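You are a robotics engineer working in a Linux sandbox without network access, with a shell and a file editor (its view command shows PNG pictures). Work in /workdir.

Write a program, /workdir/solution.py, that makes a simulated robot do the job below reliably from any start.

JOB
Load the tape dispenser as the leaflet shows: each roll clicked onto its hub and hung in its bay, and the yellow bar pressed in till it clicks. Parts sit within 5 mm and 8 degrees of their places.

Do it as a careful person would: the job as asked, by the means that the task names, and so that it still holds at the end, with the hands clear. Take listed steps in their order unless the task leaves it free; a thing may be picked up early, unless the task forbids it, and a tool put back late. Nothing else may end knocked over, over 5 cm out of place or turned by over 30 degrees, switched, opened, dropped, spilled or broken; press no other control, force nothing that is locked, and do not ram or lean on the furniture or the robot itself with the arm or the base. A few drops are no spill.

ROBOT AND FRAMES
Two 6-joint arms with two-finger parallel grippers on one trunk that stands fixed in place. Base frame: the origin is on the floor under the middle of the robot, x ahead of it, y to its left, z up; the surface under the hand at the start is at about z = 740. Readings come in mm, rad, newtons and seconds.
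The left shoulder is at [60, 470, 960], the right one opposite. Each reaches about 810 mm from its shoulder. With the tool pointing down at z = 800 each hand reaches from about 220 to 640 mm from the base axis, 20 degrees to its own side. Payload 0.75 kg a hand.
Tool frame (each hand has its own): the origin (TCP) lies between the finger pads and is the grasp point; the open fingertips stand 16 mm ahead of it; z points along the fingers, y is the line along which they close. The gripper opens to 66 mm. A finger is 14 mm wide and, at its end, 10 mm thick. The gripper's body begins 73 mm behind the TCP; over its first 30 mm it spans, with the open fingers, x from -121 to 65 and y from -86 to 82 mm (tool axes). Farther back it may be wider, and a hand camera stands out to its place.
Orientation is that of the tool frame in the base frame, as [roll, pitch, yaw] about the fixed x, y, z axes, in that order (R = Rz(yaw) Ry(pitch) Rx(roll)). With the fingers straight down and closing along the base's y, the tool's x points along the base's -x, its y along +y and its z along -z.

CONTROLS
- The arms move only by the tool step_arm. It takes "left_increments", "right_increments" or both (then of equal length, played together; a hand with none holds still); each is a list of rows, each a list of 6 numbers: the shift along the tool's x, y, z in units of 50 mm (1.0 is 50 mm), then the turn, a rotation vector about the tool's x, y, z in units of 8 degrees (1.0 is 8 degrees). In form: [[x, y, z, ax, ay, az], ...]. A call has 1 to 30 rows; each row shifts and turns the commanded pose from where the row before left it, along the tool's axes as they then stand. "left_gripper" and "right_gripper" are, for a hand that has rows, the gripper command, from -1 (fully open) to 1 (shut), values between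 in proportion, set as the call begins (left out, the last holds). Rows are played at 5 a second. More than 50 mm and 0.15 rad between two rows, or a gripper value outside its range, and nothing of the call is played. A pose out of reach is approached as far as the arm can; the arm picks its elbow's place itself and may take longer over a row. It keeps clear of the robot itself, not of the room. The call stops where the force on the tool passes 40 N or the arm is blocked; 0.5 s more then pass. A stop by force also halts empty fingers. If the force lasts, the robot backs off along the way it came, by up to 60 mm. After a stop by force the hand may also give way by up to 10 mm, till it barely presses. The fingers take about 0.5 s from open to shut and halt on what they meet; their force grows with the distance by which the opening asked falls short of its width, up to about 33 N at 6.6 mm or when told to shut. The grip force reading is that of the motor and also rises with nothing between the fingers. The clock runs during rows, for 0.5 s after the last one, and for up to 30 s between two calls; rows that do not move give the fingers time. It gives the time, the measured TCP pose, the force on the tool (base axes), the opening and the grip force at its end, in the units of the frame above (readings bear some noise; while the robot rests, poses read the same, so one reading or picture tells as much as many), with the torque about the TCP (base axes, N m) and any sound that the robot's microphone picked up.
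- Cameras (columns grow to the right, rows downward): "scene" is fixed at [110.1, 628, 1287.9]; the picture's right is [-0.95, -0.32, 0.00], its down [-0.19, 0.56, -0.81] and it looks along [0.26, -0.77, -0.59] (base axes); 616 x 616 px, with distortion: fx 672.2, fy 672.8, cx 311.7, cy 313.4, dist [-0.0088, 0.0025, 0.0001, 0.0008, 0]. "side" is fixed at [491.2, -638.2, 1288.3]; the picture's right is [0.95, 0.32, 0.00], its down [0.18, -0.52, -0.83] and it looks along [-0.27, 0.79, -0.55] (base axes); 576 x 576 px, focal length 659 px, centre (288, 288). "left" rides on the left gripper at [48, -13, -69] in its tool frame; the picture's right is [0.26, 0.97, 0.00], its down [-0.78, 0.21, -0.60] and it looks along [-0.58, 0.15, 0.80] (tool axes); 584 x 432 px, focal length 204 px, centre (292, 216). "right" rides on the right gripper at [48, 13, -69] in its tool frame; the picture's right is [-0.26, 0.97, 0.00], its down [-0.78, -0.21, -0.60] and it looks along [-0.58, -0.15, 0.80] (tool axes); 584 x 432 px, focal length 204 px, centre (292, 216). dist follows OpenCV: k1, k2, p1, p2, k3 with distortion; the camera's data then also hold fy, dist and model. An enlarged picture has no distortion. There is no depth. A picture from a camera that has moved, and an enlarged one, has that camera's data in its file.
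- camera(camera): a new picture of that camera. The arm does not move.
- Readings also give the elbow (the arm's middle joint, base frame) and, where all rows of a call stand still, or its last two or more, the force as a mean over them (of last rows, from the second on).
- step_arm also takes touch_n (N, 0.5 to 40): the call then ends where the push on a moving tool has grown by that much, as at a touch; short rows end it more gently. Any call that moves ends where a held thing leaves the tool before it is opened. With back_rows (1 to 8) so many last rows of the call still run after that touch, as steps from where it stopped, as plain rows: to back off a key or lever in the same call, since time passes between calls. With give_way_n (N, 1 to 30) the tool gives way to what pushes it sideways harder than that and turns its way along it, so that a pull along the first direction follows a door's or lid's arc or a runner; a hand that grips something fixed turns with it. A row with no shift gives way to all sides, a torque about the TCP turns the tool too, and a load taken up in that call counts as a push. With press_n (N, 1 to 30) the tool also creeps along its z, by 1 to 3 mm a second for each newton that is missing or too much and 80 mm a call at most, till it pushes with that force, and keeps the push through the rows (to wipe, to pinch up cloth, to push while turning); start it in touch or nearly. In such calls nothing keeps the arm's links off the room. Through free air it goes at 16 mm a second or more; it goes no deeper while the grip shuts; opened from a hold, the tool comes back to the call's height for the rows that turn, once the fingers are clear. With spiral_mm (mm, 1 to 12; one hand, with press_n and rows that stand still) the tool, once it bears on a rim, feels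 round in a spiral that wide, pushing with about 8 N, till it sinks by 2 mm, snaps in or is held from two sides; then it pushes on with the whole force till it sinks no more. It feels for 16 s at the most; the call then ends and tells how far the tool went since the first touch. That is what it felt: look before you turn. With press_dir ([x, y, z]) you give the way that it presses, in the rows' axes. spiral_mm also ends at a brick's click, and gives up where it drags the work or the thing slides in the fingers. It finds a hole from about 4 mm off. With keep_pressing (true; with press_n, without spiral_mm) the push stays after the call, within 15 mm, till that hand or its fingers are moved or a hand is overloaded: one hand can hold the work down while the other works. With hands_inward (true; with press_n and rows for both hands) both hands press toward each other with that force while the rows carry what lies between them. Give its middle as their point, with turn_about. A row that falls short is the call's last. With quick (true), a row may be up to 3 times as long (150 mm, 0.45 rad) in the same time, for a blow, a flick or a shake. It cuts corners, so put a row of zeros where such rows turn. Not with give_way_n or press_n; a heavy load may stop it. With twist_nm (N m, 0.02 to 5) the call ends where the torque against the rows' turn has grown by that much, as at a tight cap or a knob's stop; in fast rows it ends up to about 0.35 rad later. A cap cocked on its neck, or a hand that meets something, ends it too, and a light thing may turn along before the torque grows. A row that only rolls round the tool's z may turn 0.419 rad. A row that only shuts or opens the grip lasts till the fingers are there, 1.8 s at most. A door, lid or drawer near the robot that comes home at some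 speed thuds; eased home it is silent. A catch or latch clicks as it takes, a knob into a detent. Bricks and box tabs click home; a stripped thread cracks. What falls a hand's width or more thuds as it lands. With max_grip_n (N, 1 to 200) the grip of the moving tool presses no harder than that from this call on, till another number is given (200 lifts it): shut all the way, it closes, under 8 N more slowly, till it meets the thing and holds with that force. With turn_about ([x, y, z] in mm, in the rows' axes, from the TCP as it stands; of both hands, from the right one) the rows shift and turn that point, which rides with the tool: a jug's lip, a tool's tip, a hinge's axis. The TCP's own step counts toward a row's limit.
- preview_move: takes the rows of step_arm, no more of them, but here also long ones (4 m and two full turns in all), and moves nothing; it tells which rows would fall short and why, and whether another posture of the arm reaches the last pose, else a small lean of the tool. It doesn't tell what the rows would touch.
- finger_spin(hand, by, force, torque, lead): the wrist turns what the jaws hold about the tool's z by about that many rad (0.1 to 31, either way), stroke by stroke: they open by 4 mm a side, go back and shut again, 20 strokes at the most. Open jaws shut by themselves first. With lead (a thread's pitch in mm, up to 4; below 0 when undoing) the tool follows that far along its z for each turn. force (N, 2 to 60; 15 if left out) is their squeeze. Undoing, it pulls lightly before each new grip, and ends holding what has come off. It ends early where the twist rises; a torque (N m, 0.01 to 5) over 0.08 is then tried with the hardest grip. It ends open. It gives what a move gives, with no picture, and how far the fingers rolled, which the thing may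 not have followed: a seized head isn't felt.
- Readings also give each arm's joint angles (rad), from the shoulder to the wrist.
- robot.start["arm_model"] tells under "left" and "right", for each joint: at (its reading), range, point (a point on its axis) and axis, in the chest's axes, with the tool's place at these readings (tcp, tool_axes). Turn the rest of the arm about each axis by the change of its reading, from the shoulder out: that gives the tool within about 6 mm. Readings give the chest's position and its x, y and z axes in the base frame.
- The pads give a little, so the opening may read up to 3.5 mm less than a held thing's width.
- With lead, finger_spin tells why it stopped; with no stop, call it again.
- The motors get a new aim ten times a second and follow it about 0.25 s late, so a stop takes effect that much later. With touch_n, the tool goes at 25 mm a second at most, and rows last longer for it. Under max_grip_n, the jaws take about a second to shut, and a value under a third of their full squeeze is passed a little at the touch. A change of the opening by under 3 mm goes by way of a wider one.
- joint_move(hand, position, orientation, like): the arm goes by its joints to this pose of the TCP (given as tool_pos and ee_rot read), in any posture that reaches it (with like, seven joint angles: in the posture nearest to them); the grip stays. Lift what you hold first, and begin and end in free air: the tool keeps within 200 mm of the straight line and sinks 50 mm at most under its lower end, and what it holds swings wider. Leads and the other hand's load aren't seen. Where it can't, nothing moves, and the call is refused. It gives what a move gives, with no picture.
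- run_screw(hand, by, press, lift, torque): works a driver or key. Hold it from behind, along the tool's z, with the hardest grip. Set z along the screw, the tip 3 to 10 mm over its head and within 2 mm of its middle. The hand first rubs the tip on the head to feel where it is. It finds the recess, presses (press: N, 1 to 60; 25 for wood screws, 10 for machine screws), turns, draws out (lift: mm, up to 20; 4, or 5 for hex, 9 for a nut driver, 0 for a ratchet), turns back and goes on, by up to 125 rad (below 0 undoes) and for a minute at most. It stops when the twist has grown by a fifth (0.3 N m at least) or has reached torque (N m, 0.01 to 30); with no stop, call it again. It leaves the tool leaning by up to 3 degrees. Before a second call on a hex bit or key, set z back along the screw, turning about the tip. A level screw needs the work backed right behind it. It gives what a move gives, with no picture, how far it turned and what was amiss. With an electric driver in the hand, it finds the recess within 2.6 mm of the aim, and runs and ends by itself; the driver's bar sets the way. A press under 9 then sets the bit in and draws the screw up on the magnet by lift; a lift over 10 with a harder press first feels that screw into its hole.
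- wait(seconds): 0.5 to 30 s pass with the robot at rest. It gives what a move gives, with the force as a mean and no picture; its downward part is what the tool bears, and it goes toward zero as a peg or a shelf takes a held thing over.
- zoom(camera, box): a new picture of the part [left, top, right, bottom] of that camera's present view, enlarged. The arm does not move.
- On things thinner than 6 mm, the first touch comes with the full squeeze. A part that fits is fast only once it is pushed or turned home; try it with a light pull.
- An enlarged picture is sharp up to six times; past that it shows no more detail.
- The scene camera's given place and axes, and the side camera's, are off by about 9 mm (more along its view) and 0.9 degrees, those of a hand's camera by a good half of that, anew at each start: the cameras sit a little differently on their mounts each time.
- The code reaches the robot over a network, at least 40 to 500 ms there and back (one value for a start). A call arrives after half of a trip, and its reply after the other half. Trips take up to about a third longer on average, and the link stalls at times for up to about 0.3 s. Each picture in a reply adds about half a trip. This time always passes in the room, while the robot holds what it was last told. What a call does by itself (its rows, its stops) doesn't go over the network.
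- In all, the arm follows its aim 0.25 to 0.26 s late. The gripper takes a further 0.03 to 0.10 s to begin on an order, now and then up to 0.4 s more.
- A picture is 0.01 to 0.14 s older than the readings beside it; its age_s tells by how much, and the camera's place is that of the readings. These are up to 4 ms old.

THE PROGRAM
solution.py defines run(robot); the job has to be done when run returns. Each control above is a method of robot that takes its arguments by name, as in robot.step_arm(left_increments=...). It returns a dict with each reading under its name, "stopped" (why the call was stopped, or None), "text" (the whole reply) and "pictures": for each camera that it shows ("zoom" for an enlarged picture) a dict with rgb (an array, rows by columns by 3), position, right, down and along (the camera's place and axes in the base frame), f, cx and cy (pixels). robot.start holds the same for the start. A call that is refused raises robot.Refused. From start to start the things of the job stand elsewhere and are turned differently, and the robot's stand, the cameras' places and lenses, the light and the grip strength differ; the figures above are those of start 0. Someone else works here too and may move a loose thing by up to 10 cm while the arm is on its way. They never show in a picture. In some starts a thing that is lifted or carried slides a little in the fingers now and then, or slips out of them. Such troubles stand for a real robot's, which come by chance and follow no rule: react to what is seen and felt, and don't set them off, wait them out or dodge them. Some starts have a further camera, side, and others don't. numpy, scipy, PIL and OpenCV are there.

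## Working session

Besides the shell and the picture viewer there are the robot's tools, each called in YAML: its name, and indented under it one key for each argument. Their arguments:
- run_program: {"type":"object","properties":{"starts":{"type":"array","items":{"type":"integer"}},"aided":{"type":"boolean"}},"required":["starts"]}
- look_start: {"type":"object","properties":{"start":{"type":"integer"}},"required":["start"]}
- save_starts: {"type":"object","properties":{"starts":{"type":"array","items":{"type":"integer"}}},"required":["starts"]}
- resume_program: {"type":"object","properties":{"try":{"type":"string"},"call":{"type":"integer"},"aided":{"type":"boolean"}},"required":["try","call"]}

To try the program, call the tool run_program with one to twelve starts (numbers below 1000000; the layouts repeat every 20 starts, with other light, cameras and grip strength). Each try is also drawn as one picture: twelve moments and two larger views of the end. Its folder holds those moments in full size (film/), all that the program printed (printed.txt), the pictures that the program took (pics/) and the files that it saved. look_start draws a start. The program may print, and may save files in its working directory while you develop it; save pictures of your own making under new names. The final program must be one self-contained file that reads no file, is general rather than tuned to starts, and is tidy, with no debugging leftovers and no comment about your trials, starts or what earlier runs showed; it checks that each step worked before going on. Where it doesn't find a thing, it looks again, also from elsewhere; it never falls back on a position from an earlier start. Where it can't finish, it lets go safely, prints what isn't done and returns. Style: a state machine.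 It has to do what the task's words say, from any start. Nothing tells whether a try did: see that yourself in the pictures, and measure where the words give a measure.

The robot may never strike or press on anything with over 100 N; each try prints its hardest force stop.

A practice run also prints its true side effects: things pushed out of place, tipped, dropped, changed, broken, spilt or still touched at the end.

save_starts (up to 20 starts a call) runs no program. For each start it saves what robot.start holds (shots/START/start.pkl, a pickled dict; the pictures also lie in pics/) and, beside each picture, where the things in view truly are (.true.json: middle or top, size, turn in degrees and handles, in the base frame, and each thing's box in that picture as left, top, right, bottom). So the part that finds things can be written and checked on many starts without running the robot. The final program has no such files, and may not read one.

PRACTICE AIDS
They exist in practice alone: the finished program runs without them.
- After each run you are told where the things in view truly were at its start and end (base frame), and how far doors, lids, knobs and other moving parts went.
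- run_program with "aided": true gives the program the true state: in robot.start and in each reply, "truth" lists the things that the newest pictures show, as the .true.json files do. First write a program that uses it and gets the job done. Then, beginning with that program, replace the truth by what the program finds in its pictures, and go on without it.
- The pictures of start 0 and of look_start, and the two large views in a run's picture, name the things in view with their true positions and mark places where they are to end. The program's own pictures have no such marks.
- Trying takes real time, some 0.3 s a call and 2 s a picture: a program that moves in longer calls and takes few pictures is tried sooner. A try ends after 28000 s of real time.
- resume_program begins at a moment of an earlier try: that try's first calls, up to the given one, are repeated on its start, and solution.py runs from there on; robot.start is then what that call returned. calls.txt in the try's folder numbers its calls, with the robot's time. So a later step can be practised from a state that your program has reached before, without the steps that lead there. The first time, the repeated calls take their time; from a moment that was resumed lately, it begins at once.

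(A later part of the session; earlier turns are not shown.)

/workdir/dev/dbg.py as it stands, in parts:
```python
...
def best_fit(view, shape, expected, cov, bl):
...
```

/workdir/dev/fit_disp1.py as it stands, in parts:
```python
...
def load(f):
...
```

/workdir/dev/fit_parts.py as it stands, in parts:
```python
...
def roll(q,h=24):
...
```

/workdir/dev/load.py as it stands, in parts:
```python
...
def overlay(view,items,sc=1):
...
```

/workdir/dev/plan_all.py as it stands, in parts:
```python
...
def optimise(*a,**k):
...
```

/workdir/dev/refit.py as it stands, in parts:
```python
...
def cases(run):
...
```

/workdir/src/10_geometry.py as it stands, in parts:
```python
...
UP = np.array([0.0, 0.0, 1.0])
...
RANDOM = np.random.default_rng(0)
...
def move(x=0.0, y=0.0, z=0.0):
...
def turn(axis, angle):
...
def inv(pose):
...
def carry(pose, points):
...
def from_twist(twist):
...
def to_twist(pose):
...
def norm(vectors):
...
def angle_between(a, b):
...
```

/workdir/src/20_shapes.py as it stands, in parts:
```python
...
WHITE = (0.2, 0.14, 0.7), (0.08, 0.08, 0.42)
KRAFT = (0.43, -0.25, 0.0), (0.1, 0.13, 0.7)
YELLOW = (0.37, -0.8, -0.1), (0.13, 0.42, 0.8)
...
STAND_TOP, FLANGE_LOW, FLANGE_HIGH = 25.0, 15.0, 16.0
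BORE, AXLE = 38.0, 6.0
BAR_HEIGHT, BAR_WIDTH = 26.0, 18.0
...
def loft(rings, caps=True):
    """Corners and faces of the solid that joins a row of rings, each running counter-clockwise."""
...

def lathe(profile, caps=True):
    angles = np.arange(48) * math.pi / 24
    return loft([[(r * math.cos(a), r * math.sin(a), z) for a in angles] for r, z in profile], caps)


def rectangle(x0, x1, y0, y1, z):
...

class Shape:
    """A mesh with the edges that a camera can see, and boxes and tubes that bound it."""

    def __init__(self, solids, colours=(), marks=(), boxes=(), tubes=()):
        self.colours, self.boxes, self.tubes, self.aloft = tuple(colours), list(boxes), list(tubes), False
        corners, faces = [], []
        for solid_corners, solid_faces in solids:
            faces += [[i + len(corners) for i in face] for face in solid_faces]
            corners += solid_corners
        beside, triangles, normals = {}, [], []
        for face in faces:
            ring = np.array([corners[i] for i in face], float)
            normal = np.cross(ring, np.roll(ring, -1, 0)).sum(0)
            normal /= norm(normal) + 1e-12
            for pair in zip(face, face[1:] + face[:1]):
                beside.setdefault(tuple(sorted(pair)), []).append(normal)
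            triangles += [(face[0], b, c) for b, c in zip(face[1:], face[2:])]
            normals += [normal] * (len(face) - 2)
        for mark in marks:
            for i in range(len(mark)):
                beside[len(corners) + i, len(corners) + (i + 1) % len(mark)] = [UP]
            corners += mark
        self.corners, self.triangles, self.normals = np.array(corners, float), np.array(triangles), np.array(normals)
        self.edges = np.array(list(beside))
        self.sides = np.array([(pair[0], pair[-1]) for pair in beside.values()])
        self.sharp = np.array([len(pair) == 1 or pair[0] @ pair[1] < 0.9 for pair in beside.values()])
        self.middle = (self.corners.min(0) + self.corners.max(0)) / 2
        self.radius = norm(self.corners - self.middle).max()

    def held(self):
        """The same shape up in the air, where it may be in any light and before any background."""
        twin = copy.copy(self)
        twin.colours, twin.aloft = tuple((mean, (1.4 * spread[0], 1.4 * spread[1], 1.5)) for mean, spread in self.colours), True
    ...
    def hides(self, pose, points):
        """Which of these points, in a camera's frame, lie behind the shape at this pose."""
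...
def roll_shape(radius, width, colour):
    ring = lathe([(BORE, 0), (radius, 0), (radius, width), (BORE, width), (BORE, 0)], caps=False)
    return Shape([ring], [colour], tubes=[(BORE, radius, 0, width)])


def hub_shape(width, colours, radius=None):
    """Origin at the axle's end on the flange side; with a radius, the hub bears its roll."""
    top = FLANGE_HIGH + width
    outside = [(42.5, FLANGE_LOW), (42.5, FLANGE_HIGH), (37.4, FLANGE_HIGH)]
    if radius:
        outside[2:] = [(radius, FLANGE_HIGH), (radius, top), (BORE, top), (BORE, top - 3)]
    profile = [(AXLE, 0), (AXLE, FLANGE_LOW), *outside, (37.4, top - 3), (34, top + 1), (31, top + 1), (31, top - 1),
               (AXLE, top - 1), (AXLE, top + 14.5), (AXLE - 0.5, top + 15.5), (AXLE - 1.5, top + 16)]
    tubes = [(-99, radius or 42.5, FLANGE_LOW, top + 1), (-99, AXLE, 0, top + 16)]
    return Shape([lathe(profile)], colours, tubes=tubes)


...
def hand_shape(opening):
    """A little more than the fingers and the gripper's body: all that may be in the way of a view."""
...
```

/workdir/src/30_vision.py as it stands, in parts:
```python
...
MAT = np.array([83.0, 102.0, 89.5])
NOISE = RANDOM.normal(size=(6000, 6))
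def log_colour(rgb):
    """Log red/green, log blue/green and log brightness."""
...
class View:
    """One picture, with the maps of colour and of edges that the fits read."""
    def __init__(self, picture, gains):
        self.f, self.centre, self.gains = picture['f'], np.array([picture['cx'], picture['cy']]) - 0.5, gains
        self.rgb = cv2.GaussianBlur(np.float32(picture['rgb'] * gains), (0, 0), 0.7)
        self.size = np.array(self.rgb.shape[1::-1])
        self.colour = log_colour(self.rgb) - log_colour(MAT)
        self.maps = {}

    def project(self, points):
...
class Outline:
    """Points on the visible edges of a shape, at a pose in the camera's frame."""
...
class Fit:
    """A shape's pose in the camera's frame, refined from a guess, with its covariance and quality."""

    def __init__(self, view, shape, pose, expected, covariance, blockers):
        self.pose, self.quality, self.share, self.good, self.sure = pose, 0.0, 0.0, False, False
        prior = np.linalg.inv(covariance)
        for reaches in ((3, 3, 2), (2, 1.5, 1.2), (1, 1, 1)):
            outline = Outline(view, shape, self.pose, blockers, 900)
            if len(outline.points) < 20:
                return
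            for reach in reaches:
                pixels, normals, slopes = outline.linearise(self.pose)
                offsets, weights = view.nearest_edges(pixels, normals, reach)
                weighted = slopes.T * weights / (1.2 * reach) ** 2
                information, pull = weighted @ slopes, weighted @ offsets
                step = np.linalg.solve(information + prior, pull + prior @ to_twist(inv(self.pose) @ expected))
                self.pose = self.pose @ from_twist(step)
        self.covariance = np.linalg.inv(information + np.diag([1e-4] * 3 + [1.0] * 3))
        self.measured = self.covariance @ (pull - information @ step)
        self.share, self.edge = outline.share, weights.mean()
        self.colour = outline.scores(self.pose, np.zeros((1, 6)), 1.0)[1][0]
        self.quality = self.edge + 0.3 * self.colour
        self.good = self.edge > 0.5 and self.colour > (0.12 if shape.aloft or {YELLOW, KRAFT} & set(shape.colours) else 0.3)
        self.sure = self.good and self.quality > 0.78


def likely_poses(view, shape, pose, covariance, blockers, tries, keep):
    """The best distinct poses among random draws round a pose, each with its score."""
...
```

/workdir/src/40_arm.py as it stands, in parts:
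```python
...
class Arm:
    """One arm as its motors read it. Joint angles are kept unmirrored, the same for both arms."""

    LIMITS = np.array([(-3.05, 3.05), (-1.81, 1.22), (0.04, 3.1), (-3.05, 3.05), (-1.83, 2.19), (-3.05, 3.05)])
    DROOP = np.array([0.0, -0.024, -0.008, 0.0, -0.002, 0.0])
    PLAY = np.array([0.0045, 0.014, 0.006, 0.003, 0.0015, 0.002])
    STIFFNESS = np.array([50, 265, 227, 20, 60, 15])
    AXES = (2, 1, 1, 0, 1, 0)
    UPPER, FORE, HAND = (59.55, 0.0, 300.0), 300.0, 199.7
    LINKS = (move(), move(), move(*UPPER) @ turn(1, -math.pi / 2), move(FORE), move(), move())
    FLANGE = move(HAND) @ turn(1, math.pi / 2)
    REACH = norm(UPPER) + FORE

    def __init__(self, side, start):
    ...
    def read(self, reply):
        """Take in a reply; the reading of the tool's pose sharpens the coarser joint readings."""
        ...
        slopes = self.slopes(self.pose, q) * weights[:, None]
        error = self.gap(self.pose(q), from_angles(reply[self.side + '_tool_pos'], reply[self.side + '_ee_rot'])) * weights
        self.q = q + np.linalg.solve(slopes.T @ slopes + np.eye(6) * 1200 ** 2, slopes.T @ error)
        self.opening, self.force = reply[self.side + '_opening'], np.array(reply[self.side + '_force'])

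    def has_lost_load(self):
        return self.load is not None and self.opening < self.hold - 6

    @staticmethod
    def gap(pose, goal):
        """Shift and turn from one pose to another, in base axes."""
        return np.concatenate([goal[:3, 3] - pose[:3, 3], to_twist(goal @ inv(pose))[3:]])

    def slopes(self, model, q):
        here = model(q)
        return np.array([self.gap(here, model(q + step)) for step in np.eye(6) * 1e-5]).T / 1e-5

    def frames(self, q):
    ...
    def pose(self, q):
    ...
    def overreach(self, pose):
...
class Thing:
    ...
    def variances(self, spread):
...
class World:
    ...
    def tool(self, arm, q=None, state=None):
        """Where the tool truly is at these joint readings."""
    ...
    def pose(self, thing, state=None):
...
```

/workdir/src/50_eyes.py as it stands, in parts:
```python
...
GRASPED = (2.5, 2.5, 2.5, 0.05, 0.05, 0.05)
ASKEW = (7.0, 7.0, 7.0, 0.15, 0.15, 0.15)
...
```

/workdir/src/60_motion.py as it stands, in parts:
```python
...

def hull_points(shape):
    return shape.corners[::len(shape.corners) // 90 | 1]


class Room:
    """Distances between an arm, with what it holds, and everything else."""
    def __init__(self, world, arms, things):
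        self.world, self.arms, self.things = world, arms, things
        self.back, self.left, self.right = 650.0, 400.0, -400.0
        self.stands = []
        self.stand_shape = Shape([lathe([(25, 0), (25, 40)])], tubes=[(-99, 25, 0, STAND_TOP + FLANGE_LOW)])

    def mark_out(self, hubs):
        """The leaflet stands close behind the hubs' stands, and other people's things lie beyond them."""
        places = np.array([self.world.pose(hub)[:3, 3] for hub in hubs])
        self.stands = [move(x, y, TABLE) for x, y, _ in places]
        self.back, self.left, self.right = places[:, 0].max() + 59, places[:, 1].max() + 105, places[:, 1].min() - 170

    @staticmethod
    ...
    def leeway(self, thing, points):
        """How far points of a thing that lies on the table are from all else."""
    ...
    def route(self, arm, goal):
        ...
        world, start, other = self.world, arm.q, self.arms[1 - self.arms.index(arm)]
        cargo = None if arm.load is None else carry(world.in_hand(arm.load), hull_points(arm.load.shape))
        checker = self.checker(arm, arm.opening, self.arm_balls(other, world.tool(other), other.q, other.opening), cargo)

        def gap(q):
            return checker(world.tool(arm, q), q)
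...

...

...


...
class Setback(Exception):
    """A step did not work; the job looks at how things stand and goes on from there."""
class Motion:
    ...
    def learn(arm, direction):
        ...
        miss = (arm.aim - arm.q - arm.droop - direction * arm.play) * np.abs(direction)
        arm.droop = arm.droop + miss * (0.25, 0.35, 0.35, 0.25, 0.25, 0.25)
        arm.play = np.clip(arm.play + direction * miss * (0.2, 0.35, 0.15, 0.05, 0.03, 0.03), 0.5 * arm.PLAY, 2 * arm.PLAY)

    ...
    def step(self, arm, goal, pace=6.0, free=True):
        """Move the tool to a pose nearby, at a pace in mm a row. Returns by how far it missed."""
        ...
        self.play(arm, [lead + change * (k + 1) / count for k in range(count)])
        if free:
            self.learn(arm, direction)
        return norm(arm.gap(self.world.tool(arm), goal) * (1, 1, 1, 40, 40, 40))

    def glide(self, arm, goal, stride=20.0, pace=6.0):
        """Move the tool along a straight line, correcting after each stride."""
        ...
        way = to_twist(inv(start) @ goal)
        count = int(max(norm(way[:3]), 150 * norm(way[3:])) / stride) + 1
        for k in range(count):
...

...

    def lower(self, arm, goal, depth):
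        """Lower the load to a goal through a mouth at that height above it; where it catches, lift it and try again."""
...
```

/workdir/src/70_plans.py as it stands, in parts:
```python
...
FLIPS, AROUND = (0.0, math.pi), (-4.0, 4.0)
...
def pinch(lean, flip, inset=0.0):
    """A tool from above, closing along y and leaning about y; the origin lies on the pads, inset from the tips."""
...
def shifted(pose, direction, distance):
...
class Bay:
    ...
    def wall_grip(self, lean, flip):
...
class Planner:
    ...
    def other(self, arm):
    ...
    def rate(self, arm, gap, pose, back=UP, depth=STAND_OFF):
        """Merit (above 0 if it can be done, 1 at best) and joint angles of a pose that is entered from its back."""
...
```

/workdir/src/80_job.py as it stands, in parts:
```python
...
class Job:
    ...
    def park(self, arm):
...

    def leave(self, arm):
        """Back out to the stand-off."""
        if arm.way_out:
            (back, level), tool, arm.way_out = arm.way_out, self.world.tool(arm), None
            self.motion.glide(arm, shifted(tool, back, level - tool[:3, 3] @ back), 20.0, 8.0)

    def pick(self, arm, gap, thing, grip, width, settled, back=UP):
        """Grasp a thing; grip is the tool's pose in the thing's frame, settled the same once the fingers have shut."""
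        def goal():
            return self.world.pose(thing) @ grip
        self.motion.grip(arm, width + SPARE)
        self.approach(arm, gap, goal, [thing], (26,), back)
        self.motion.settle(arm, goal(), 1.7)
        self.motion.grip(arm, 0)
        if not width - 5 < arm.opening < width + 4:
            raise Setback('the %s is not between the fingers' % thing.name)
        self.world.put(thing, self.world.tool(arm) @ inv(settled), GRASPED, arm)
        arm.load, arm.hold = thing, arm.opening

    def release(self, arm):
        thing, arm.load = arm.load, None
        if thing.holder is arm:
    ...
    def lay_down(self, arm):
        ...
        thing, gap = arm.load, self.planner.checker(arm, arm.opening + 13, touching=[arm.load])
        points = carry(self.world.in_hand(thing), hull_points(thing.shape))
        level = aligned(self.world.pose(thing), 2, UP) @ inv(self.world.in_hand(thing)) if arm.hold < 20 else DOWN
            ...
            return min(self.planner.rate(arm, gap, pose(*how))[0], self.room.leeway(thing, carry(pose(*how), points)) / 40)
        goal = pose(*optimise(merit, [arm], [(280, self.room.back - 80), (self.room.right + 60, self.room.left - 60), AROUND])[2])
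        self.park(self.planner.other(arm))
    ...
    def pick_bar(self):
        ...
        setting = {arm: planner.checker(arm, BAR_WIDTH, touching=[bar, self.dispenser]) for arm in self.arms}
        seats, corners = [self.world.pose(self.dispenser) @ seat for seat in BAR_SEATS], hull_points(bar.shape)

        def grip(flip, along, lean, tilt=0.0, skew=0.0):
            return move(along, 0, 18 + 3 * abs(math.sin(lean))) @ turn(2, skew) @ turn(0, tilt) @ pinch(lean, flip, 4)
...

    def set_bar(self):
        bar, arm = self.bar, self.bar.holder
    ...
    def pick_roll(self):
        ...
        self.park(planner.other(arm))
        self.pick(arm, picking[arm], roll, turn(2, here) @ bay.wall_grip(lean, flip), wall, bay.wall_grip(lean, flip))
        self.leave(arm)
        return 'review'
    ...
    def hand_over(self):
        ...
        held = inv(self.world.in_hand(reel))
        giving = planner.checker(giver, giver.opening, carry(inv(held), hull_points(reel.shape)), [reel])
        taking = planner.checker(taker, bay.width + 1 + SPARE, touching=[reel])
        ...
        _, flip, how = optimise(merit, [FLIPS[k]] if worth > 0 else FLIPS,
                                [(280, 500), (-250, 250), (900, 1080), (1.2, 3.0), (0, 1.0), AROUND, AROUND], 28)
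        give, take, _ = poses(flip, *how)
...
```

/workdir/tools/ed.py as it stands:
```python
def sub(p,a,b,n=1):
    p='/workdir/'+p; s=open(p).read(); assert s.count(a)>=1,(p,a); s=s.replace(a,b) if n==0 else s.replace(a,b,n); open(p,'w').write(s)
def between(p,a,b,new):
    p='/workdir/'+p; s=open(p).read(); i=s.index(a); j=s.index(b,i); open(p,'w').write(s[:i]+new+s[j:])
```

View /tmp/a.png

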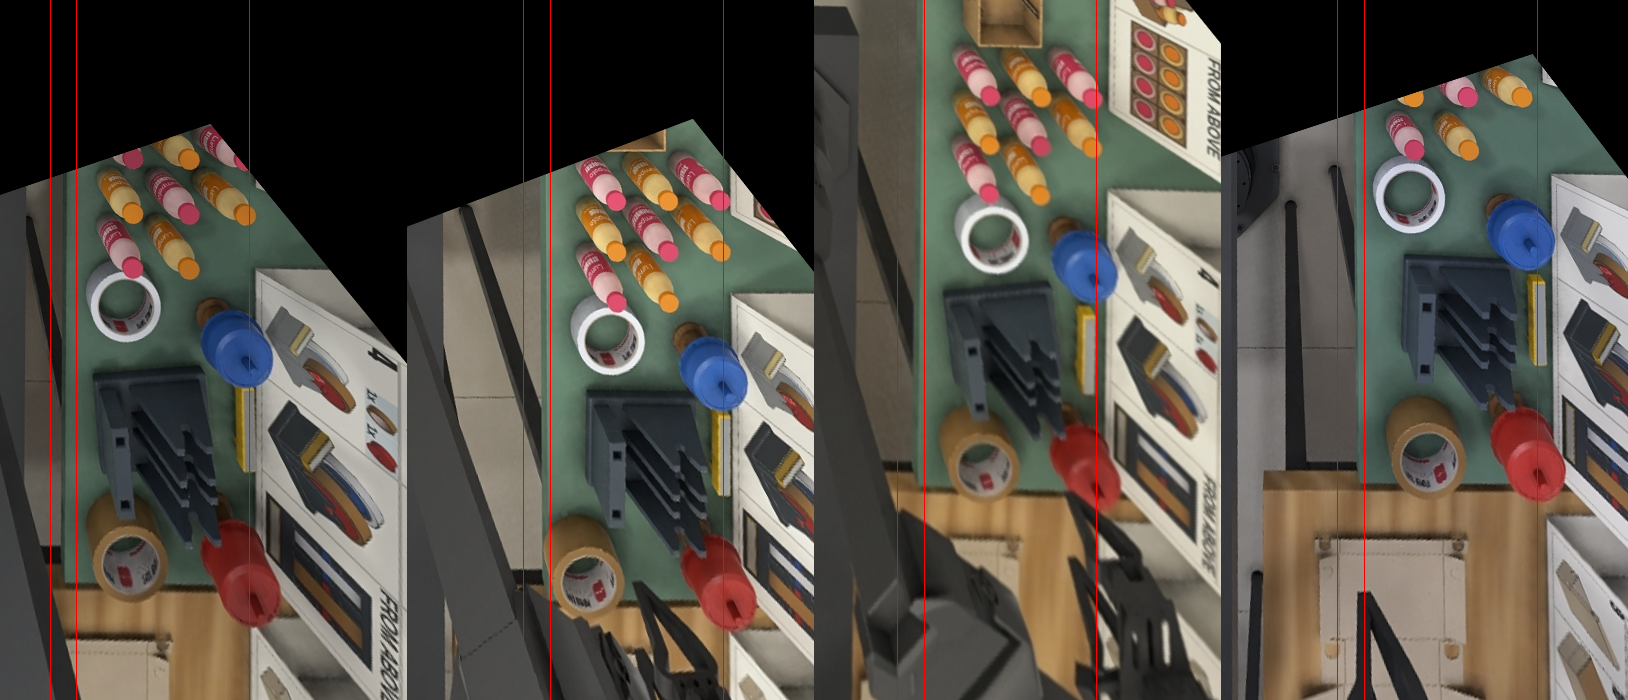

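```bash
cd /workdir; cat > /tmp/e.py <<'E'
exec(open('/workdir/tools/ed.py').read())
S='src/20_shapes.py'
sub(S,"BORE, AXLE = 38.0, 6.0","BORE, CORE, AXLE = 38.0, 39.9, 6.0")
sub(S,'''def lathe(profile, caps=True):
    angles = np.arange(48) * math.pi / 24
    return loft([[(r * math.cos(a), r * math.sin(a), z) for a in angles] for r, z in profile], caps)
''','''def circle(r, z, count=48):
    return [(r * math.cos(a), r * math.sin(a), z) for a in np.arange(count) * 2 * math.pi / count]


def lathe(profile, caps=True):
    return loft([circle(r, z) for r, z in profile], caps)
''')
between(S,"        beside, triangles, normals = {}, [], []","        self.corners, self.triangles",'''        beside, triangles, normals = {}, [], []
        for face in faces:
            normal = face_normal([corners[i] for i in face])
            for pair in zip(face, face[1:] + face[:1]):
                beside.setdefault(tuple(sorted(pair)), []).append(normal)
            triangles += [(face[0], b, c) for b, c in zip(face[1:], face[2:])]
            normals += [normal] * (len(face) - 2)
        for mark in marks:
            normal = face_normal(mark)
            for i in range(len(mark)):
                beside[len(corners) + i, len(corners) + (i + 1) % len(mark)] = [normal]
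            corners += mark
''')
sub(S,'''class Shape:
''','''def face_normal(ring):
    normal = np.cross(ring, np.roll(ring, -1, 0)).sum(0)
    return normal / (norm(normal) + 1e-12)


class Shape:
''')
sub(S,'''        self.radius = norm(self.corners - self.middle).max()
''','''        self.radius = norm(self.corners - self.middle).max()
        self.hull = np.array([point for low, high in boxes
                              for point in itertools.product(np.linspace(low[0], high[0], 7), *zip(low[1:], high[1:]))]
                             + [point for _, r, *levels in tubes for z in levels for point in circle(r, z, 6 + int(r / 3))])
''')
sub(S,"return Shape([ring], [colour], tubes=[(BORE, radius, 0, width)])","return Shape([ring], [colour], [circle(CORE, width), circle(CORE, 0)[::-1]], tubes=[(BORE, radius, 0, width)])")
sub(S,"return Shape([lathe(profile)], colours, tubes=tubes)","return Shape([lathe(profile)], colours, [circle(CORE, top)] if radius else [], tubes=tubes)")
V='src/30_vision.py'
sub(V,'''        self.rgb = cv2.GaussianBlur(np.float32(picture['rgb'] * gains), (0, 0), 0.7)
        self.size = np.array(self.rgb.shape[1::-1])
        self.colour = log_colour(self.rgb) - log_colour(MAT)
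''','''        self.rgb = cv2.GaussianBlur(np.float32(picture['rgb'] * gains), (0, 0), 0.7)
        self.size = np.array(self.rgb.shape[1::-1])
        self.colour = log_colour(self.rgb) - log_colour(MAT)
        self.colour[np.median(picture['rgb'], 2) > 248] = WHITE[0]
''')
sub(V,'''        self.good = self.edge > 0.5 and self.colour > (0.12 if shape.aloft or {YELLOW, KRAFT} & set(shape.colours) else 0.3)
        self.sure = self.good and self.quality > 0.78
''','''        coloured = self.colour > (0.12 if shape.aloft or {YELLOW, KRAFT} & set(shape.colours) else 0.3)
        self.good = self.edge > (0.5 if coloured else 0.62)
        self.sure = coloured and self.edge > 0.5 and self.quality > 0.78
''')
M='src/60_motion.py'
sub(M,'''def hull_points(shape):
    return shape.corners[::len(shape.corners) // 90 | 1]


''','')
sub(M,"hull_points(arm.load.shape)","arm.load.shape.hull")
sub(M,"self.back, self.left, self.right = 650.0, 400.0, -400.0","self.front, self.back, self.left, self.right = 250.0, 650.0, 400.0, -400.0")
sub(M,'''        self.back, self.left, self.right = places[:, 0].max() + 59, places[:, 1].max() + 105, places[:, 1].min() - 170
''','''        self.front, self.back = places[:, 0].max() - 205, places[:, 0].max() + 59
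        self.left, self.right = places[:, 1].max() + 105, places[:, 1].min() - 170
''')
sub(M,"The leaflet stands close behind the hubs' stands, and other people's things lie beyond them.","The hubs' stands mark the work place: table edge in front, leaflet behind, other things to both sides.")
sub(M,"        arm.droop = arm.droop + miss * (0.25, 0.35, 0.35, 0.25, 0.25, 0.25)\n","        arm.droop = np.clip(arm.droop + miss * (0.25, 0.35, 0.35, 0.25, 0.25, 0.25), *arm.DROOPS)\n")
sub(M,"        if free:\n            self.learn","        if free and not arm.is_propped():\n            self.learn")
between(M,"        count = int(max(norm(way[:3]), 150 * norm(way[3:])) / stride) + 1","    def lower(",'''        count, miss = int(max(norm(way[:3]), 150 * norm(way[3:])) / stride) + 1, 0.0
        for k in range(count):
            miss, before = self.step(arm, start @ from_twist(way * (k + 1) / count), pace), miss
            if min(miss, before) > 12 or miss > 5 and arm.is_propped():
                raise Setback('something is in the way of the %s hand' % arm.side)
        return miss

    def settle(self, arm, goal, precision):
        """Glide to a pose and go on correcting until the tool rests close to it, or bears on something just short of it."""
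        miss = self.glide(arm, goal, 14.0)
        for attempt in range(10):
            if miss < (5.0 if arm.is_propped() else precision * (1 + 0.1 * attempt)):
                return
            if arm.is_propped():
                break
            miss = self.step(arm, goal)
        raise Setback('the %s hand does not get to its place' % arm.side)

''')
A='src/40_arm.py'
sub(A,"    DROOP = np.array([0.0, -0.024, -0.008, 0.0, -0.002, 0.0])\n","    DROOP = np.array([0.0, -0.022, -0.008, 0.0, -0.002, 0.0])\n    DROOPS = (-0.003, -0.036, -0.022, -0.007, -0.01, -0.007), (0.003, -0.008, -0.002, 0.007, 0.004, 0.007)\n")
sub(A,'''    @staticmethod
    def gap(pose''','''    def is_propped(self):
        """True if something pushes the tool up by more than the joints' friction can explain."""
        return self.force[2] > 6.5

    @staticmethod
    def gap(pose''')
J='src/80_job.py'
sub(J,"hull_points(thing.shape)","thing.shape.hull"); sub(J,"hull_points(bar.shape)","bar.shape.hull"); sub(J,"hull_points(reel.shape)","reel.shape.hull")
between(J,"    def leave(self, arm):","    def pick(self",'''    def leave(self, arm):
        """Back out to the stand-off, veering toward the shoulder where the arm would be at full stretch."""
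        if arm.way_out:
            (back, level), tool, arm.way_out = arm.way_out, self.world.tool(arm), None
            goal = shifted(tool, back, level - tool[:3, 3] @ back)
            inward = (arm.shoulder - goal[:3, 3]) / norm(arm.shoulder - goal[:3, 3])
            excess = arm.overreach(goal @ inv(tool) @ arm.pose(arm.q)) + 15
            self.motion.glide(arm, shifted(goal, inward, max(excess, 0)), 20.0, 8.0)

    def lift(self, arm):
        """Lift the load off the table; where something overhangs it, first draw it out sideways."""
        points = carry(self.world.pose(arm.load), arm.load.shape.hull)

        def merit(shift):
            return min(3, *(self.room.leeway(arm.load, points + shift + UP * h) for h in range(2, 60, 6))) - norm(shift) / 10
        shift = max([np.zeros(3)] + [np.array(point) for r in (6, 12, 20) for point in circle(r, 2, 12)], key=merit)
        if shift.any():
            self.motion.glide(arm, move(*shift) @ self.world.tool(arm), 10.0)
        self.leave(arm)

''')
between(J,"        def grip(flip, along, lean, tilt=0.0","    def set_bar(",'''        def grip(flip, along, lean, inset, tilt=0.0, skew=0.0):
            return move(along, 0, 18 + 3 * abs(math.sin(lean))) @ turn(2, skew) @ turn(0, tilt) @ pinch(lean, flip, inset)

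        def merit(choice, along, lean, inset, tilt, skew):
            arm, flip = choice
            worth = planner.rate(arm, picking[arm], lying @ grip(flip, along, lean, inset, tilt, skew))[0]
            if worth > 0:
                turned = lying @ move(along) @ turn(2, skew) @ move(-along)
                worth = min(worth, max(self.room.leeway(bar, carry(turned, corners)) / 6 + 0.3, 0.5 - 10 * abs(skew)),
                            max(planner.rate(arm, setting[arm], seat @ grip(flip, along, lean, inset))[0] for seat in seats))
            return worth - 0.2 * abs(lean) - 0.3 * abs(tilt) - 0.4 * abs(skew) - (along / 150) ** 2 + 0.03 * (inset - 4)
        _, (arm, flip), how = optimise(merit, list(itertools.product(self.arms, FLIPS)),
                                       [(-48, 48), (-0.7, 0.7), (1, 4), (-0.4, 0.4), (-0.35, 0.35)], 35)
        self.park(planner.other(arm))
        self.pick(arm, picking[arm], bar, grip(flip, *how), BAR_WIDTH, grip(flip, *how[:3]))
        self.bar_clicked, self.bar_presses = False, 0
        self.lift(arm)
        return 'review'

''')
sub(J,'''wall, bay.wall_grip(lean, flip))
        self.leave(arm)''','''wall, bay.wall_grip(lean, flip))
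        self.lift(arm)''')
sub(J,"[(280, self.room.back - 80), (self.room.right + 60, self.room.left - 60), AROUND]","[(self.room.front + 60, self.room.back - 80), (self.room.right + 60, self.room.left - 60), AROUND]")
sub(J,"[(280, 500), (-250, 250),","[(self.room.front + 80, self.room.back - 80), (-250, 250),")
E
python /tmp/e.py; python dev/refit.py 018_start6 269 243 288 | cut -c1-200; python dev/refit.py 018_start4 239 60 247 | cut -c1-200; (python dev/plan_all.py 6 15 1 > /tmp/o1 & python dev/plan_all.py 14 5 19 > /tmp/o2; wait; cat /tmp/o1 /tmp/o2)
```

```text
243 dispenser e0.76 c0.49 sh0.39 [ 0.14 -0.5  -0.09 -0.07 -0.01  0.03] [2.1  2.12 0.84] 0.5
243 white reel e0.81 c0.46 sh0.82 [ 0.11 -0.01  0.24 -0.14 -0.12 -0.  ] [7.47 7.48 7.49] 1.4
269 kraft roll e0.45 c0.43 sh0.62 [ 0.68 -3.64 -2.02 -2.79 -2.08 -0.03] [7.44 7.44 7.45] 2.0
288 kraft roll e0.37 c0.44 sh0.57 [ -6.59 -10.97   2.3  -11.87   8.81   0.02] [7.44 7.44 7.45] 1.9
60 dispenser e0.76 c0.79 sh0.86 [-0.2   0.11 -0.22  0.15  0.   -0.03] [2.17 2.16 0.86] 1.3
60 bar e0.81 c0.12 sh1.00 [-0.15 -0.61  0.74 -0.34 -0.99  0.08] [9.01 8.98 7.45] 2.1
239 kraft roll e0.51 c0.45 sh0.56 [ 0.49 -3.6   0.54 -0.63 -0.85 -0.05] [7.44 7.45 7.45] 1.7
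247 white reel e0.66 c0.29 sh0.98 [ 0.4   0.67 -2.71  1.2  -2.89  0.01] [7.16 7.02 7.01] 1.8
The dispenser is loaded.
6 ok pick_b 0.05 r0|pick_r 0.88 l0|set_ro 0.98 l|press_ 0.93 l3|lift_r 0.87 l0|hand_o 1.02 0|hang_r 0.78 0|pick_r 0.99 r0|set_ro 0.99 r|press_ 0.99 r3|lift_r 0.45 r0|hand_o 1.01 0|hand_o 0.69 3|hang_r 0.88 0 41 258
The dispenser is loaded.
15 ok pick_b 0.45 l0|pick_r 0.98 l0|set_ro 0.99 l|press_ 1.00 l3|lift_r 0.50 l0|hand_o 1.02 3|hand_o 0.71 0|hang_r 0.99 0|pick_r 0.79 l3|set_ro 0.98 l|press_ 0.86 l3|lift_r 0.68 r0|hand_o 0.99 3|hang_r 0.95 0 45 261
The dispenser is loaded.
1 ok pick_b 0.55 l3|pick_r 0.99 l0|set_ro 1.00 l|press_ 1.00 l3|lift_r 0.50 l0|hand_o 1.01 0|hand_o 0.69 0|hang_r 0.99 0|pick_r 0.77 l3|set_ro 0.99 l|press_ 0.84 l3|lift_r 0.73 r0|hand_o 1.01 3|hang_r 0.96 0 47 264
The dispenser is loaded.
14 ok pick_b 0.30 l3|pick_r 1.00 l0|set_ro 1.00 l|press_ 1.00 l3|lift_r 0.88 l0|hand_o 1.02 0|hang_r 0.78 0|pick_r 0.99 r0|set_ro 0.99 r|press_ 1.00 r3|lift_r 0.87 r0|hand_o 1.01 0|hang_r 0.77 0 40 239
The dispenser is loaded.
5 ok pick_b 0.33 l3|pick_r 0.99 l0|set_ro 0.99 l|press_ 1.00 l3|lift_r 0.46 l0|hand_o 1.01 0|hand_o 0.70 0|hang_r 0.91 0|pick_r 0.85 r3|set_ro 0.93 r|press_ 0.91 r3|lift_r 0.90 r0|hand_o 1.02 3|hang_r 0.81 0 47 257
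The dispenser is loaded.
19 ok pick_b 0.69 r3|pick_r 1.00 l0|set_ro 1.00 l|press_ 1.00 l3|lift_r 1.01 l0|hand_o 1.02 0|hang_r 0.91 0|pick_r 1.00 r0|set_ro 1.00 r|press_ 1.00 r3|lift_r 0.63 r0|hand_o 1.02 3|hang_r 0.53 0 46 241
```

```bash
cd /workdir; cat > /tmp/t.py <<'E'
__name__='x'
exec(open('/workdir/dev/refit.py').read())
ims=[]
for run,c in (('018_start6',269),('018_start4',239)):
  for e,p in cases(run):
    if e[1]==c:
        v=View(p,e[12]); t=TH[e[3]]; sh=t.shape.held()
        bl=list(zip([hand_shape(o) for o in e[8]]+[TH[n].shape for n in e[11]],e[10]))
        cov=np.diag(t.variances(ASKEW)); F=[]
        for k in range(80):
            f=Fit(v,sh,e[4]@from_twist(NOISE[k]*[3,3,3,.03,.03,0]),e[4],cov,bl); F.append(f)
        F.sort(key=lambda f:-f.quality)
        for f in F[:4]: print(round(f.edge,2),round(f.colour,2),to_twist(inv(e[4])@f.pose)*[1,1,1,57,57,57])
        f=F[0]
        for k in range(4): f=Fit(v,sh,f.pose,f.pose,cov,bl); print('  ',round(f.edge,2),round(f.colour,2),to_twist(inv(e[4])@f.pose)*[1,1,1,57,57,57])
        print(p['f'],p['cx'],p['cy'],inv(e[4])[:3,3])
        ims.append(overlay(v,[(t.shape,f.pose,bl)]))
cv2.imwrite('/tmp/a.png',np.hstack(ims))
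E
python /tmp/t.py
```

```text
0.74 0.36 [ 0.66 -3.55 -2.57  0.02 -0.39 -0.  ]
0.74 0.35 [ 0.64 -3.55 -2.59  0.04 -0.39 -0.  ]
0.74 0.35 [ 0.64 -3.55 -2.6   0.05 -0.39 -0.  ]
0.74 0.36 [ 0.65 -3.55 -2.59  0.03 -0.39 -0.  ]
   0.74 0.35 [ 0.65 -3.55 -2.59  0.04 -0.39 -0.01]
   0.74 0.35 [ 0.64 -3.55 -2.59  0.04 -0.39 -0.01]
   0.74 0.35 [ 0.64 -3.55 -2.59  0.04 -0.39 -0.01]
   0.74 0.35 [ 0.64 -3.55 -2.59  0.04 -0.39 -0.02]
328.3 451.6 256.3 [ 51.8   46.82 104.47]
0.77 0.42 [ 0.08 -3.47 -0.21  0.57 -0.32 -0.01]
0.77 0.42 [ 0.11 -3.47 -0.17  0.54 -0.34 -0.01]
0.77 0.42 [ 0.11 -3.47 -0.17  0.54 -0.34 -0.  ]
0.76 0.42 [ 0.12 -3.46 -0.15  0.53 -0.35  0.  ]
   0.76 0.42 [ 0.15 -3.47 -0.11  0.49 -0.38 -0.01]
   0.76 0.42 [ 0.15 -3.47 -0.1   0.49 -0.38 -0.01]
   0.76 0.42 [ 0.15 -3.47 -0.1   0.49 -0.38 -0.02]
   0.76 0.42 [ 0.15 -3.47 -0.11  0.49 -0.38 -0.02]
332.0 476.0 322.8 [56.45 64.51 97.68]
```

View /tmp/a.png

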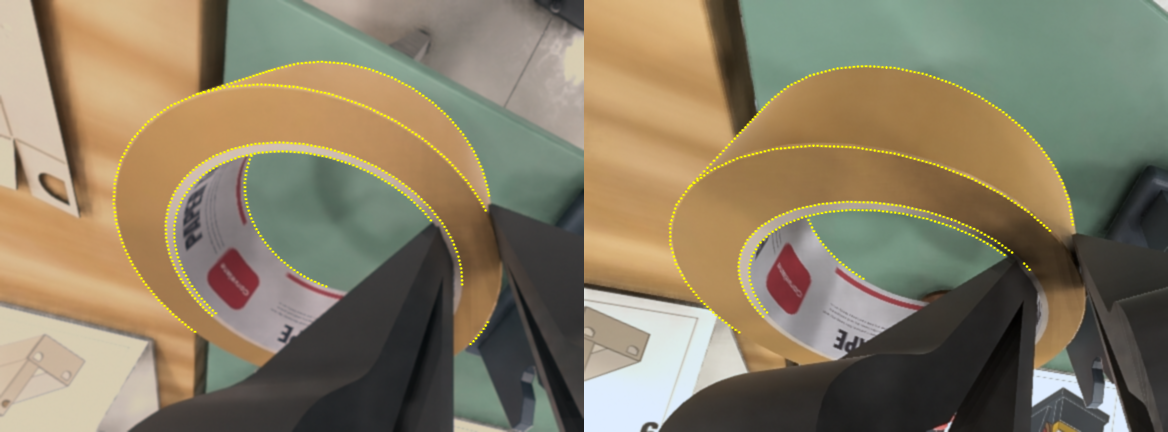

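```bash
cd /workdir; cat > dev/bench.py <<'E'
__name__='x'
exec(open('/workdir/dev/refit.py').read())
import os
# bench.py part nparts [variant.py]: perturbs logged fits and counts how often the search gets back
if not os.path.exists('/workdir/dev/bench.pkl'):
    C=[]
    for run in ('018_start1','018_start4','018_start5','018_start6','018_start7'):
        seen={}
        for e,p in cases(run):
            key=(e[3],e[9],int(norm(e[6][:3,3])//110))
            if not e[7] or seen.get(key,0)>=(2 if e[9] else 1): continue
            t=TH[e[3]]; v=View(p,e[12]); bl=list(zip([hand_shape(o) for o in e[8]]+[TH[n].shape for n in e[11]],e[10]))
            f=Fit(v,t.shape.held() if e[9] else t.shape,e[6],e[6],np.diag(t.variances(GRASPED)),bl)
            if f.sure: seen[key]=seen.get(key,0)+1; C.append((run,e,{k:p[k] for k in('rgb','f','cx','cy')},f.pose,f.quality))
    pickle.dump(C,open('/workdir/dev/bench.pkl','wb'))
C=pickle.load(open('/workdir/dev/bench.pkl','rb'))
def search(v,t,sh,ex,held,bl):
    def attempt(slack): return best_fit(v,sh,ex,np.diag(t.variances(slack)),bl)
    fit=attempt(GRASPED)
    if not fit.sure:
        second=attempt(ASKEW); fit=second if second.quality>fit.quality+.04 else fit
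    return fit
for a in sys.argv[3:]: exec(open(a).read())
res={}; t0=time.time()
for i,(run,e,p,T,q) in enumerate(C):
    if i%int(sys.argv[2])!=int(sys.argv[1]): continue
    t=TH[e[3]]; v=View(p,e[12]); bl=list(zip([hand_shape(o) for o in e[8]]+[TH[n].shape for n in e[11]],e[10])); sh=t.shape.held() if e[9] else t.shape
    for name,s in (('small',np.array(GRASPED)),('big',np.array([5,5,5,.12,.12,.12]))):
        d=np.random.default_rng(i).normal(size=6)*np.sqrt(t.variances(s))
        f=search(v,t,sh,T@from_twist(d),e[9],bl); D=inv(T)@f.pose
        err=norm(carry(D,t.shape.middle)-t.shape.middle); ang=angle_between(D[:3,2],UP)
        k='ok' if f.good and (err<1.5 and ang<.035 or f.quality>q-.02) else 'WRONG' if f.good else 'none'
        res[name,k]=res.get((name,k),0)+1
        if k=='WRONG': print(' ',i,run,e[1],e[3],e[9],name,'err %.1f %.1f q %.2f/%.2f e%.2f'%(err,ang*57,f.quality,q,f.edge))
print(len(C),sorted(res.items()),round(time.time()-t0))
E
python dev/bench.py 0 200 | tail -1; export OMP_NUM_THREADS=1; (python dev/bench.py 0 2 > /tmp/o1 & python dev/bench.py 1 2 > /tmp/o2; wait; cat /tmp/o1 /tmp/o2)
```

```text
143 [(('big', 'ok'), 1), (('small', 'ok'), 1)] 2
  68 018_start5 36 bar True big err 2.4 0.5 q 0.98/1.00 e0.86
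  120 018_start7 37 bar True small err 1.7 0.3 q 0.95/0.98 e0.83
  120 018_start7 37 bar True big err 3.0 0.5 q 0.91/0.98 e0.79
  122 018_start7 41 bar True small err 2.4 0.2 q 0.93/1.00 e0.81
  122 018_start7 41 bar True big err 8.2 0.8 q 0.78/1.00 e0.68
  126 018_start7 80 narrow hub False big err 1.2 4.1 q 0.89/0.99 e0.62
143 [(('big', 'WRONG'), 4), (('big', 'none'), 9), (('big', 'ok'), 59), (('small', 'WRONG'), 2), (('small', 'none'), 3), (('small', 'ok'), 67)] 177
  21 018_start1 264 white reel True big err 4.0 5.8 q 0.81/0.94 e0.63
  25 018_start1 362 kraft roll True big err 2.4 1.6 q 0.69/0.89 e0.57
  43 018_start4 71 wide hub False big err 1.9 8.1 q 0.87/1.04 e0.59
  55 018_start4 259 kraft roll True small err 3.4 2.0 q 0.69/0.90 e0.57
  61 018_start4 324 kraft reel True big err 2.4 3.4 q 0.72/0.88 e0.57
  63 018_start5 16 dispenser False big err 5.3 1.5 q 0.80/1.04 e0.65
  85 018_start5 286 kraft reel True big err 2.7 1.7 q 0.78/0.86 e0.61
  107 018_start6 139 narrow hub False big err 2.0 11.8 q 0.83/1.05 e0.56
  113 018_start6 253 bar False small err 6.1 4.6 q 0.85/0.89 e0.74
  113 018_start6 253 bar False big err 16.3 30.2 q 0.79/0.89 e0.64
143 [(('big', 'WRONG'), 8), (('big', 'none'), 5), (('big', 'ok'), 58), (('small', 'WRONG'), 2), (('small', 'none'), 1), (('small', 'ok'), 68)] 168
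```

```bash
cd /workdir; cat > /tmp/e.py <<'E'
exec(open('/workdir/tools/ed.py').read())
V='src/30_vision.py'
sub(V,'''    def __init__(self, view, shape, pose, expected, covariance, blockers):
''','''    COARSE, FINE = (240, ((7, 5, 4), (3, 2, 1.5, 1.2, 1))), (900, ((2, 1.5, 1.2), (1, 1, 1)))

    def __init__(self, view, shape, pose, expected, covariance, blockers, stages=FINE):
''')
sub(V,'''        for reaches in ((3, 3, 2), (2, 1.5, 1.2), (1, 1, 1)):
            outline = Outline(view, shape, self.pose, blockers, 900)
''','''        for reaches in stages[1]:
            outline = Outline(view, shape, self.pose, blockers, stages[0])
''')
sub(V,"        self.share, self.edge = outline.share, weights.mean()\n","        self.share, self.edge, self.slopes = outline.share, weights.mean(), slopes\n")
E
python /tmp/e.py; cat > /tmp/v1.py <<'E'
LIGHT=(240,((3,3,2),(2,1.5,1.2,1)))
def best_fit(view, shape, expected, covariance, blockers):
    tries, keep = (1500, 3) if covariance[:3, :3].trace() < 60 else (6000, 6)
    guesses = [expected] + [pose for _, pose in likely_poses(view, shape, expected, covariance, blockers, tries, keep)]
    def fit(pose,st): return Fit(view, shape, pose, expected, covariance, blockers,st)
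    best=max((fit(pose,st) for pose in guesses for st in (LIGHT,Fit.COARSE)), key=lambda fit: fit.quality)
    idle=0
    while best.quality>0 and idle<HOPS:
        root=np.linalg.cholesky(np.linalg.inv(best.slopes.T@best.slopes/len(best.slopes)/PX**2+np.linalg.inv(covariance)))
        f=fit(best.pose@from_twist(root@RANDOM.normal(size=6)),LIGHT if idle%3 else Fit.COARSE)
        idle=0 if f.quality>best.quality+.02 else idle+1
        if f.quality>best.quality: best=f
    return fit(best.pose,Fit.FINE)
HOPS=8; PX=3
E
export OMP_NUM_THREADS=1; (python dev/bench.py 0 2 /tmp/v1.py > /tmp/o1 & python dev/bench.py 1 2 /tmp/v1.py > /tmp/o2; wait; cat /tmp/o1 /tmp/o2)
```

```text
  58 018_start4 283 dispenser False big err 2.4 1.6 q 0.91/0.98 e0.73
  120 018_start7 37 bar True small err 1.7 0.2 q 0.95/0.98 e0.83
  120 018_start7 37 bar True big err 1.5 0.6 q 0.94/0.98 e0.82
  122 018_start7 41 bar True small err 2.9 0.1 q 0.92/1.00 e0.81
  122 018_start7 41 bar True big err 7.4 0.5 q 0.79/1.00 e0.69
  126 018_start7 80 narrow hub False big err 1.7 8.1 q 0.89/0.99 e0.63
143 [(('big', 'WRONG'), 4), (('big', 'none'), 2), (('big', 'ok'), 66), (('small', 'WRONG'), 2), (('small', 'ok'), 70)] 155
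143 [(('big', 'ok'), 71), (('small', 'ok'), 71)] 150
```

```bash
cd /workdir; sed -e 's/HOPS=8; PX=3/HOPS=16; PX=3/' /tmp/v1.py > /tmp/v2.py; cat > /tmp/t.py <<'E'
__name__='x'
exec(open('/workdir/dev/refit.py').read()); exec(open('/tmp/v2.py').read())
C=pickle.load(open('/workdir/dev/bench.pkl','rb')); ims=[]
for i in (120,122):
    run,e,p,T,q=C[i]; t=TH[e[3]]; v=View(p,e[12]); bl=list(zip([hand_shape(o) for o in e[8]]+[TH[n].shape for n in e[11]],e[10])); sh=t.shape.held()
    for dx in np.arange(-8,8.1,1):
        f=Fit(v,sh,T@move(dx),T@move(dx),np.diag(t.variances(GRASPED)),bl,Fit.COARSE); print(dx,to_twist(inv(T)@f.pose)[:3].round(1),round(f.quality,2),end=' | ')
    print(); ims.append(overlay(v,[(sh,T,bl)]))
cv2.imwrite('/tmp/a.png',np.hstack(ims))
E
python /tmp/t.py
```

```text
-8.0 [-7.5 -0.1 -0.4] 0.77 | -7.0 [-6.2 -0.   0. ] 0.78 | -6.0 [-5.7 -0.1 -0.1] 0.8 | -5.0 [-5. -0.  0.] 0.8 | -4.0 [-3.6 -0.   0. ] 0.85 | -3.0 [-3.2 -0.   0.1] 0.87 | -2.0 [-2.5 -0.  -0. ] 0.92 | -1.0 [ 1.3 -0.1  0.2] 0.93 | 0.0 [-0. -0.  0.] 0.97 | 1.0 [ 1. -0.  0.] 0.96 | 2.0 [ 2.  -0.   0.1] 0.97 | 3.0 [ 3.  -0.1  0.1] 0.95 | 4.0 [ 4.  -0.   0.1] 0.96 | 5.0 [ 5.  -0.1  0. ] 0.97 | 6.0 [ 6. -0.  0.] 0.97 | 7.0 [ 7.  -0.   0.1] 0.96 | 8.0 [ 8.  -0.   0.1] 0.97 | 
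-8.0 [-8.3 -0.1 -0.4] 0.78 | -7.0 [-6.6 -0.1 -0.4] 0.79 | -6.0 [-4.6 -0.  -0.1] 0.81 | -5.0 [-5.1  0.   0.1] 0.83 | -4.0 [-3.9 -0.   0. ] 0.87 | -3.0 [-2.9 -0.  -0.1] 0.92 | -2.0 [-1.3 -0.  -0.1] 0.94 | -1.0 [-0.9  0.  -0. ] 0.98 | 0.0 [ 0.  -0.  -0.1] 1.0 | 1.0 [ 1. -0.  0.] 1.0 | 2.0 [ 2.  -0.  -0.1] 1.0 | 3.0 [ 3.  0. -0.] 1.0 | 4.0 [ 4.  -0.   0.1] 1.0 | 5.0 [ 5. -0. -0.] 1.0 | 6.0 [6. 0. 0.] 1.0 | 7.0 [ 7.  -0.  -0.1] 1.01 | 8.0 [ 8.   0.  -0.1] 1.0 | 
```

View /tmp/a.png

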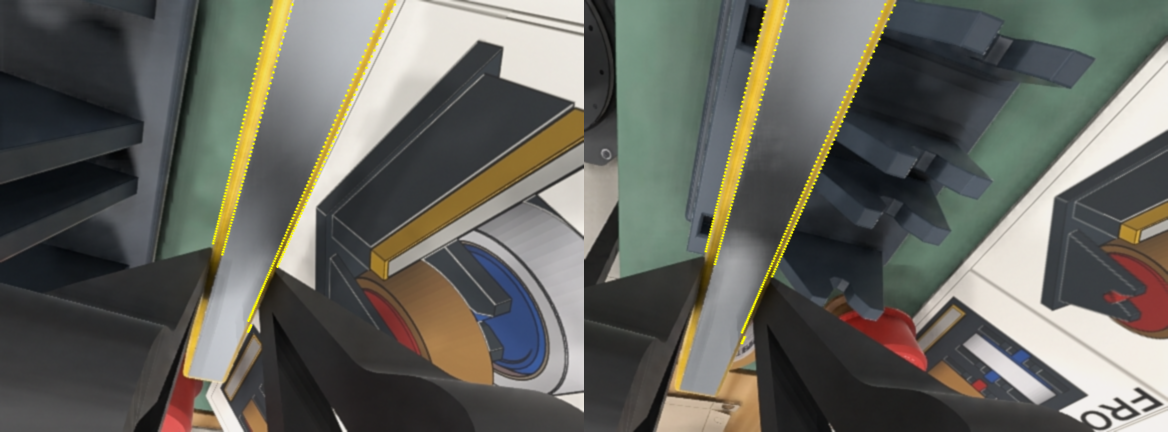

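```bash
cd /workdir; cat > /tmp/t.py <<'E'
__name__='x'
exec(open('/workdir/dev/refit.py').read())
def hand2(opening):
    levels = [(-75, -26, 22, 7, 25), (-56, -30, 27, 5, 24), (-44, -31, 30, 4, 23), (-34, -26, 29, 3, 22), (-26, -20, 19, 2, 21), (17, -3, 9.5, -0.8, 2)]
    solids = [loft([[(x, side * (opening / 2 + y), z) for x, y, z in rectangle(x0, x1, y0, y1, z)[::side]]
                    for z, x0, x1, y0, y1 in levels]) for side in (1, -1)]
    return Shape(solids)
C=pickle.load(open('/workdir/dev/bench.pkl','rb')); ims=[]
H=[i for i,c in enumerate(C) if c[1][9] and c[1][3] in('bar','white reel')]; print(H)
for i in (120,68,H[2],H[-1]):
    run,e,p,T,q=C[i]; v=View(p,e[12]); k=0 if e[2]=='left' else 1
    x,y=np.meshgrid(np.arange(0,584,2),np.arange(0,432,2)); rays=np.dstack([(x-v.centre[0])/v.f,(y-v.centre[1])/v.f,np.ones(x.shape)]).reshape(-1,3)*1000
    im=np.clip(255*(v.rgb[...,::-1]/255)**.6,0,255).astype(np.uint8).copy()
    for sh,col in ((hand_shape(e[8][k]),(0,0,255)),(hand2(e[8][k]),(0,255,0))):
        m=cv2.resize(sh.hides(e[10][k],rays).reshape(x.shape).astype(np.uint8),(584,432),interpolation=0)
        cv2.drawContours(im,cv2.findContours(m,1,1)[0],-1,col,1)
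    ims.append(im)
cv2.imwrite('/tmp/a.png',np.vstack([np.hstack(ims[:2]),np.hstack(ims[2:])]))
E
python /tmp/t.py
```

```text
[5, 7, 20, 21, 37, 39, 51, 52, 68, 70, 77, 78, 101, 103, 110, 111, 120, 122, 129, 130]
```

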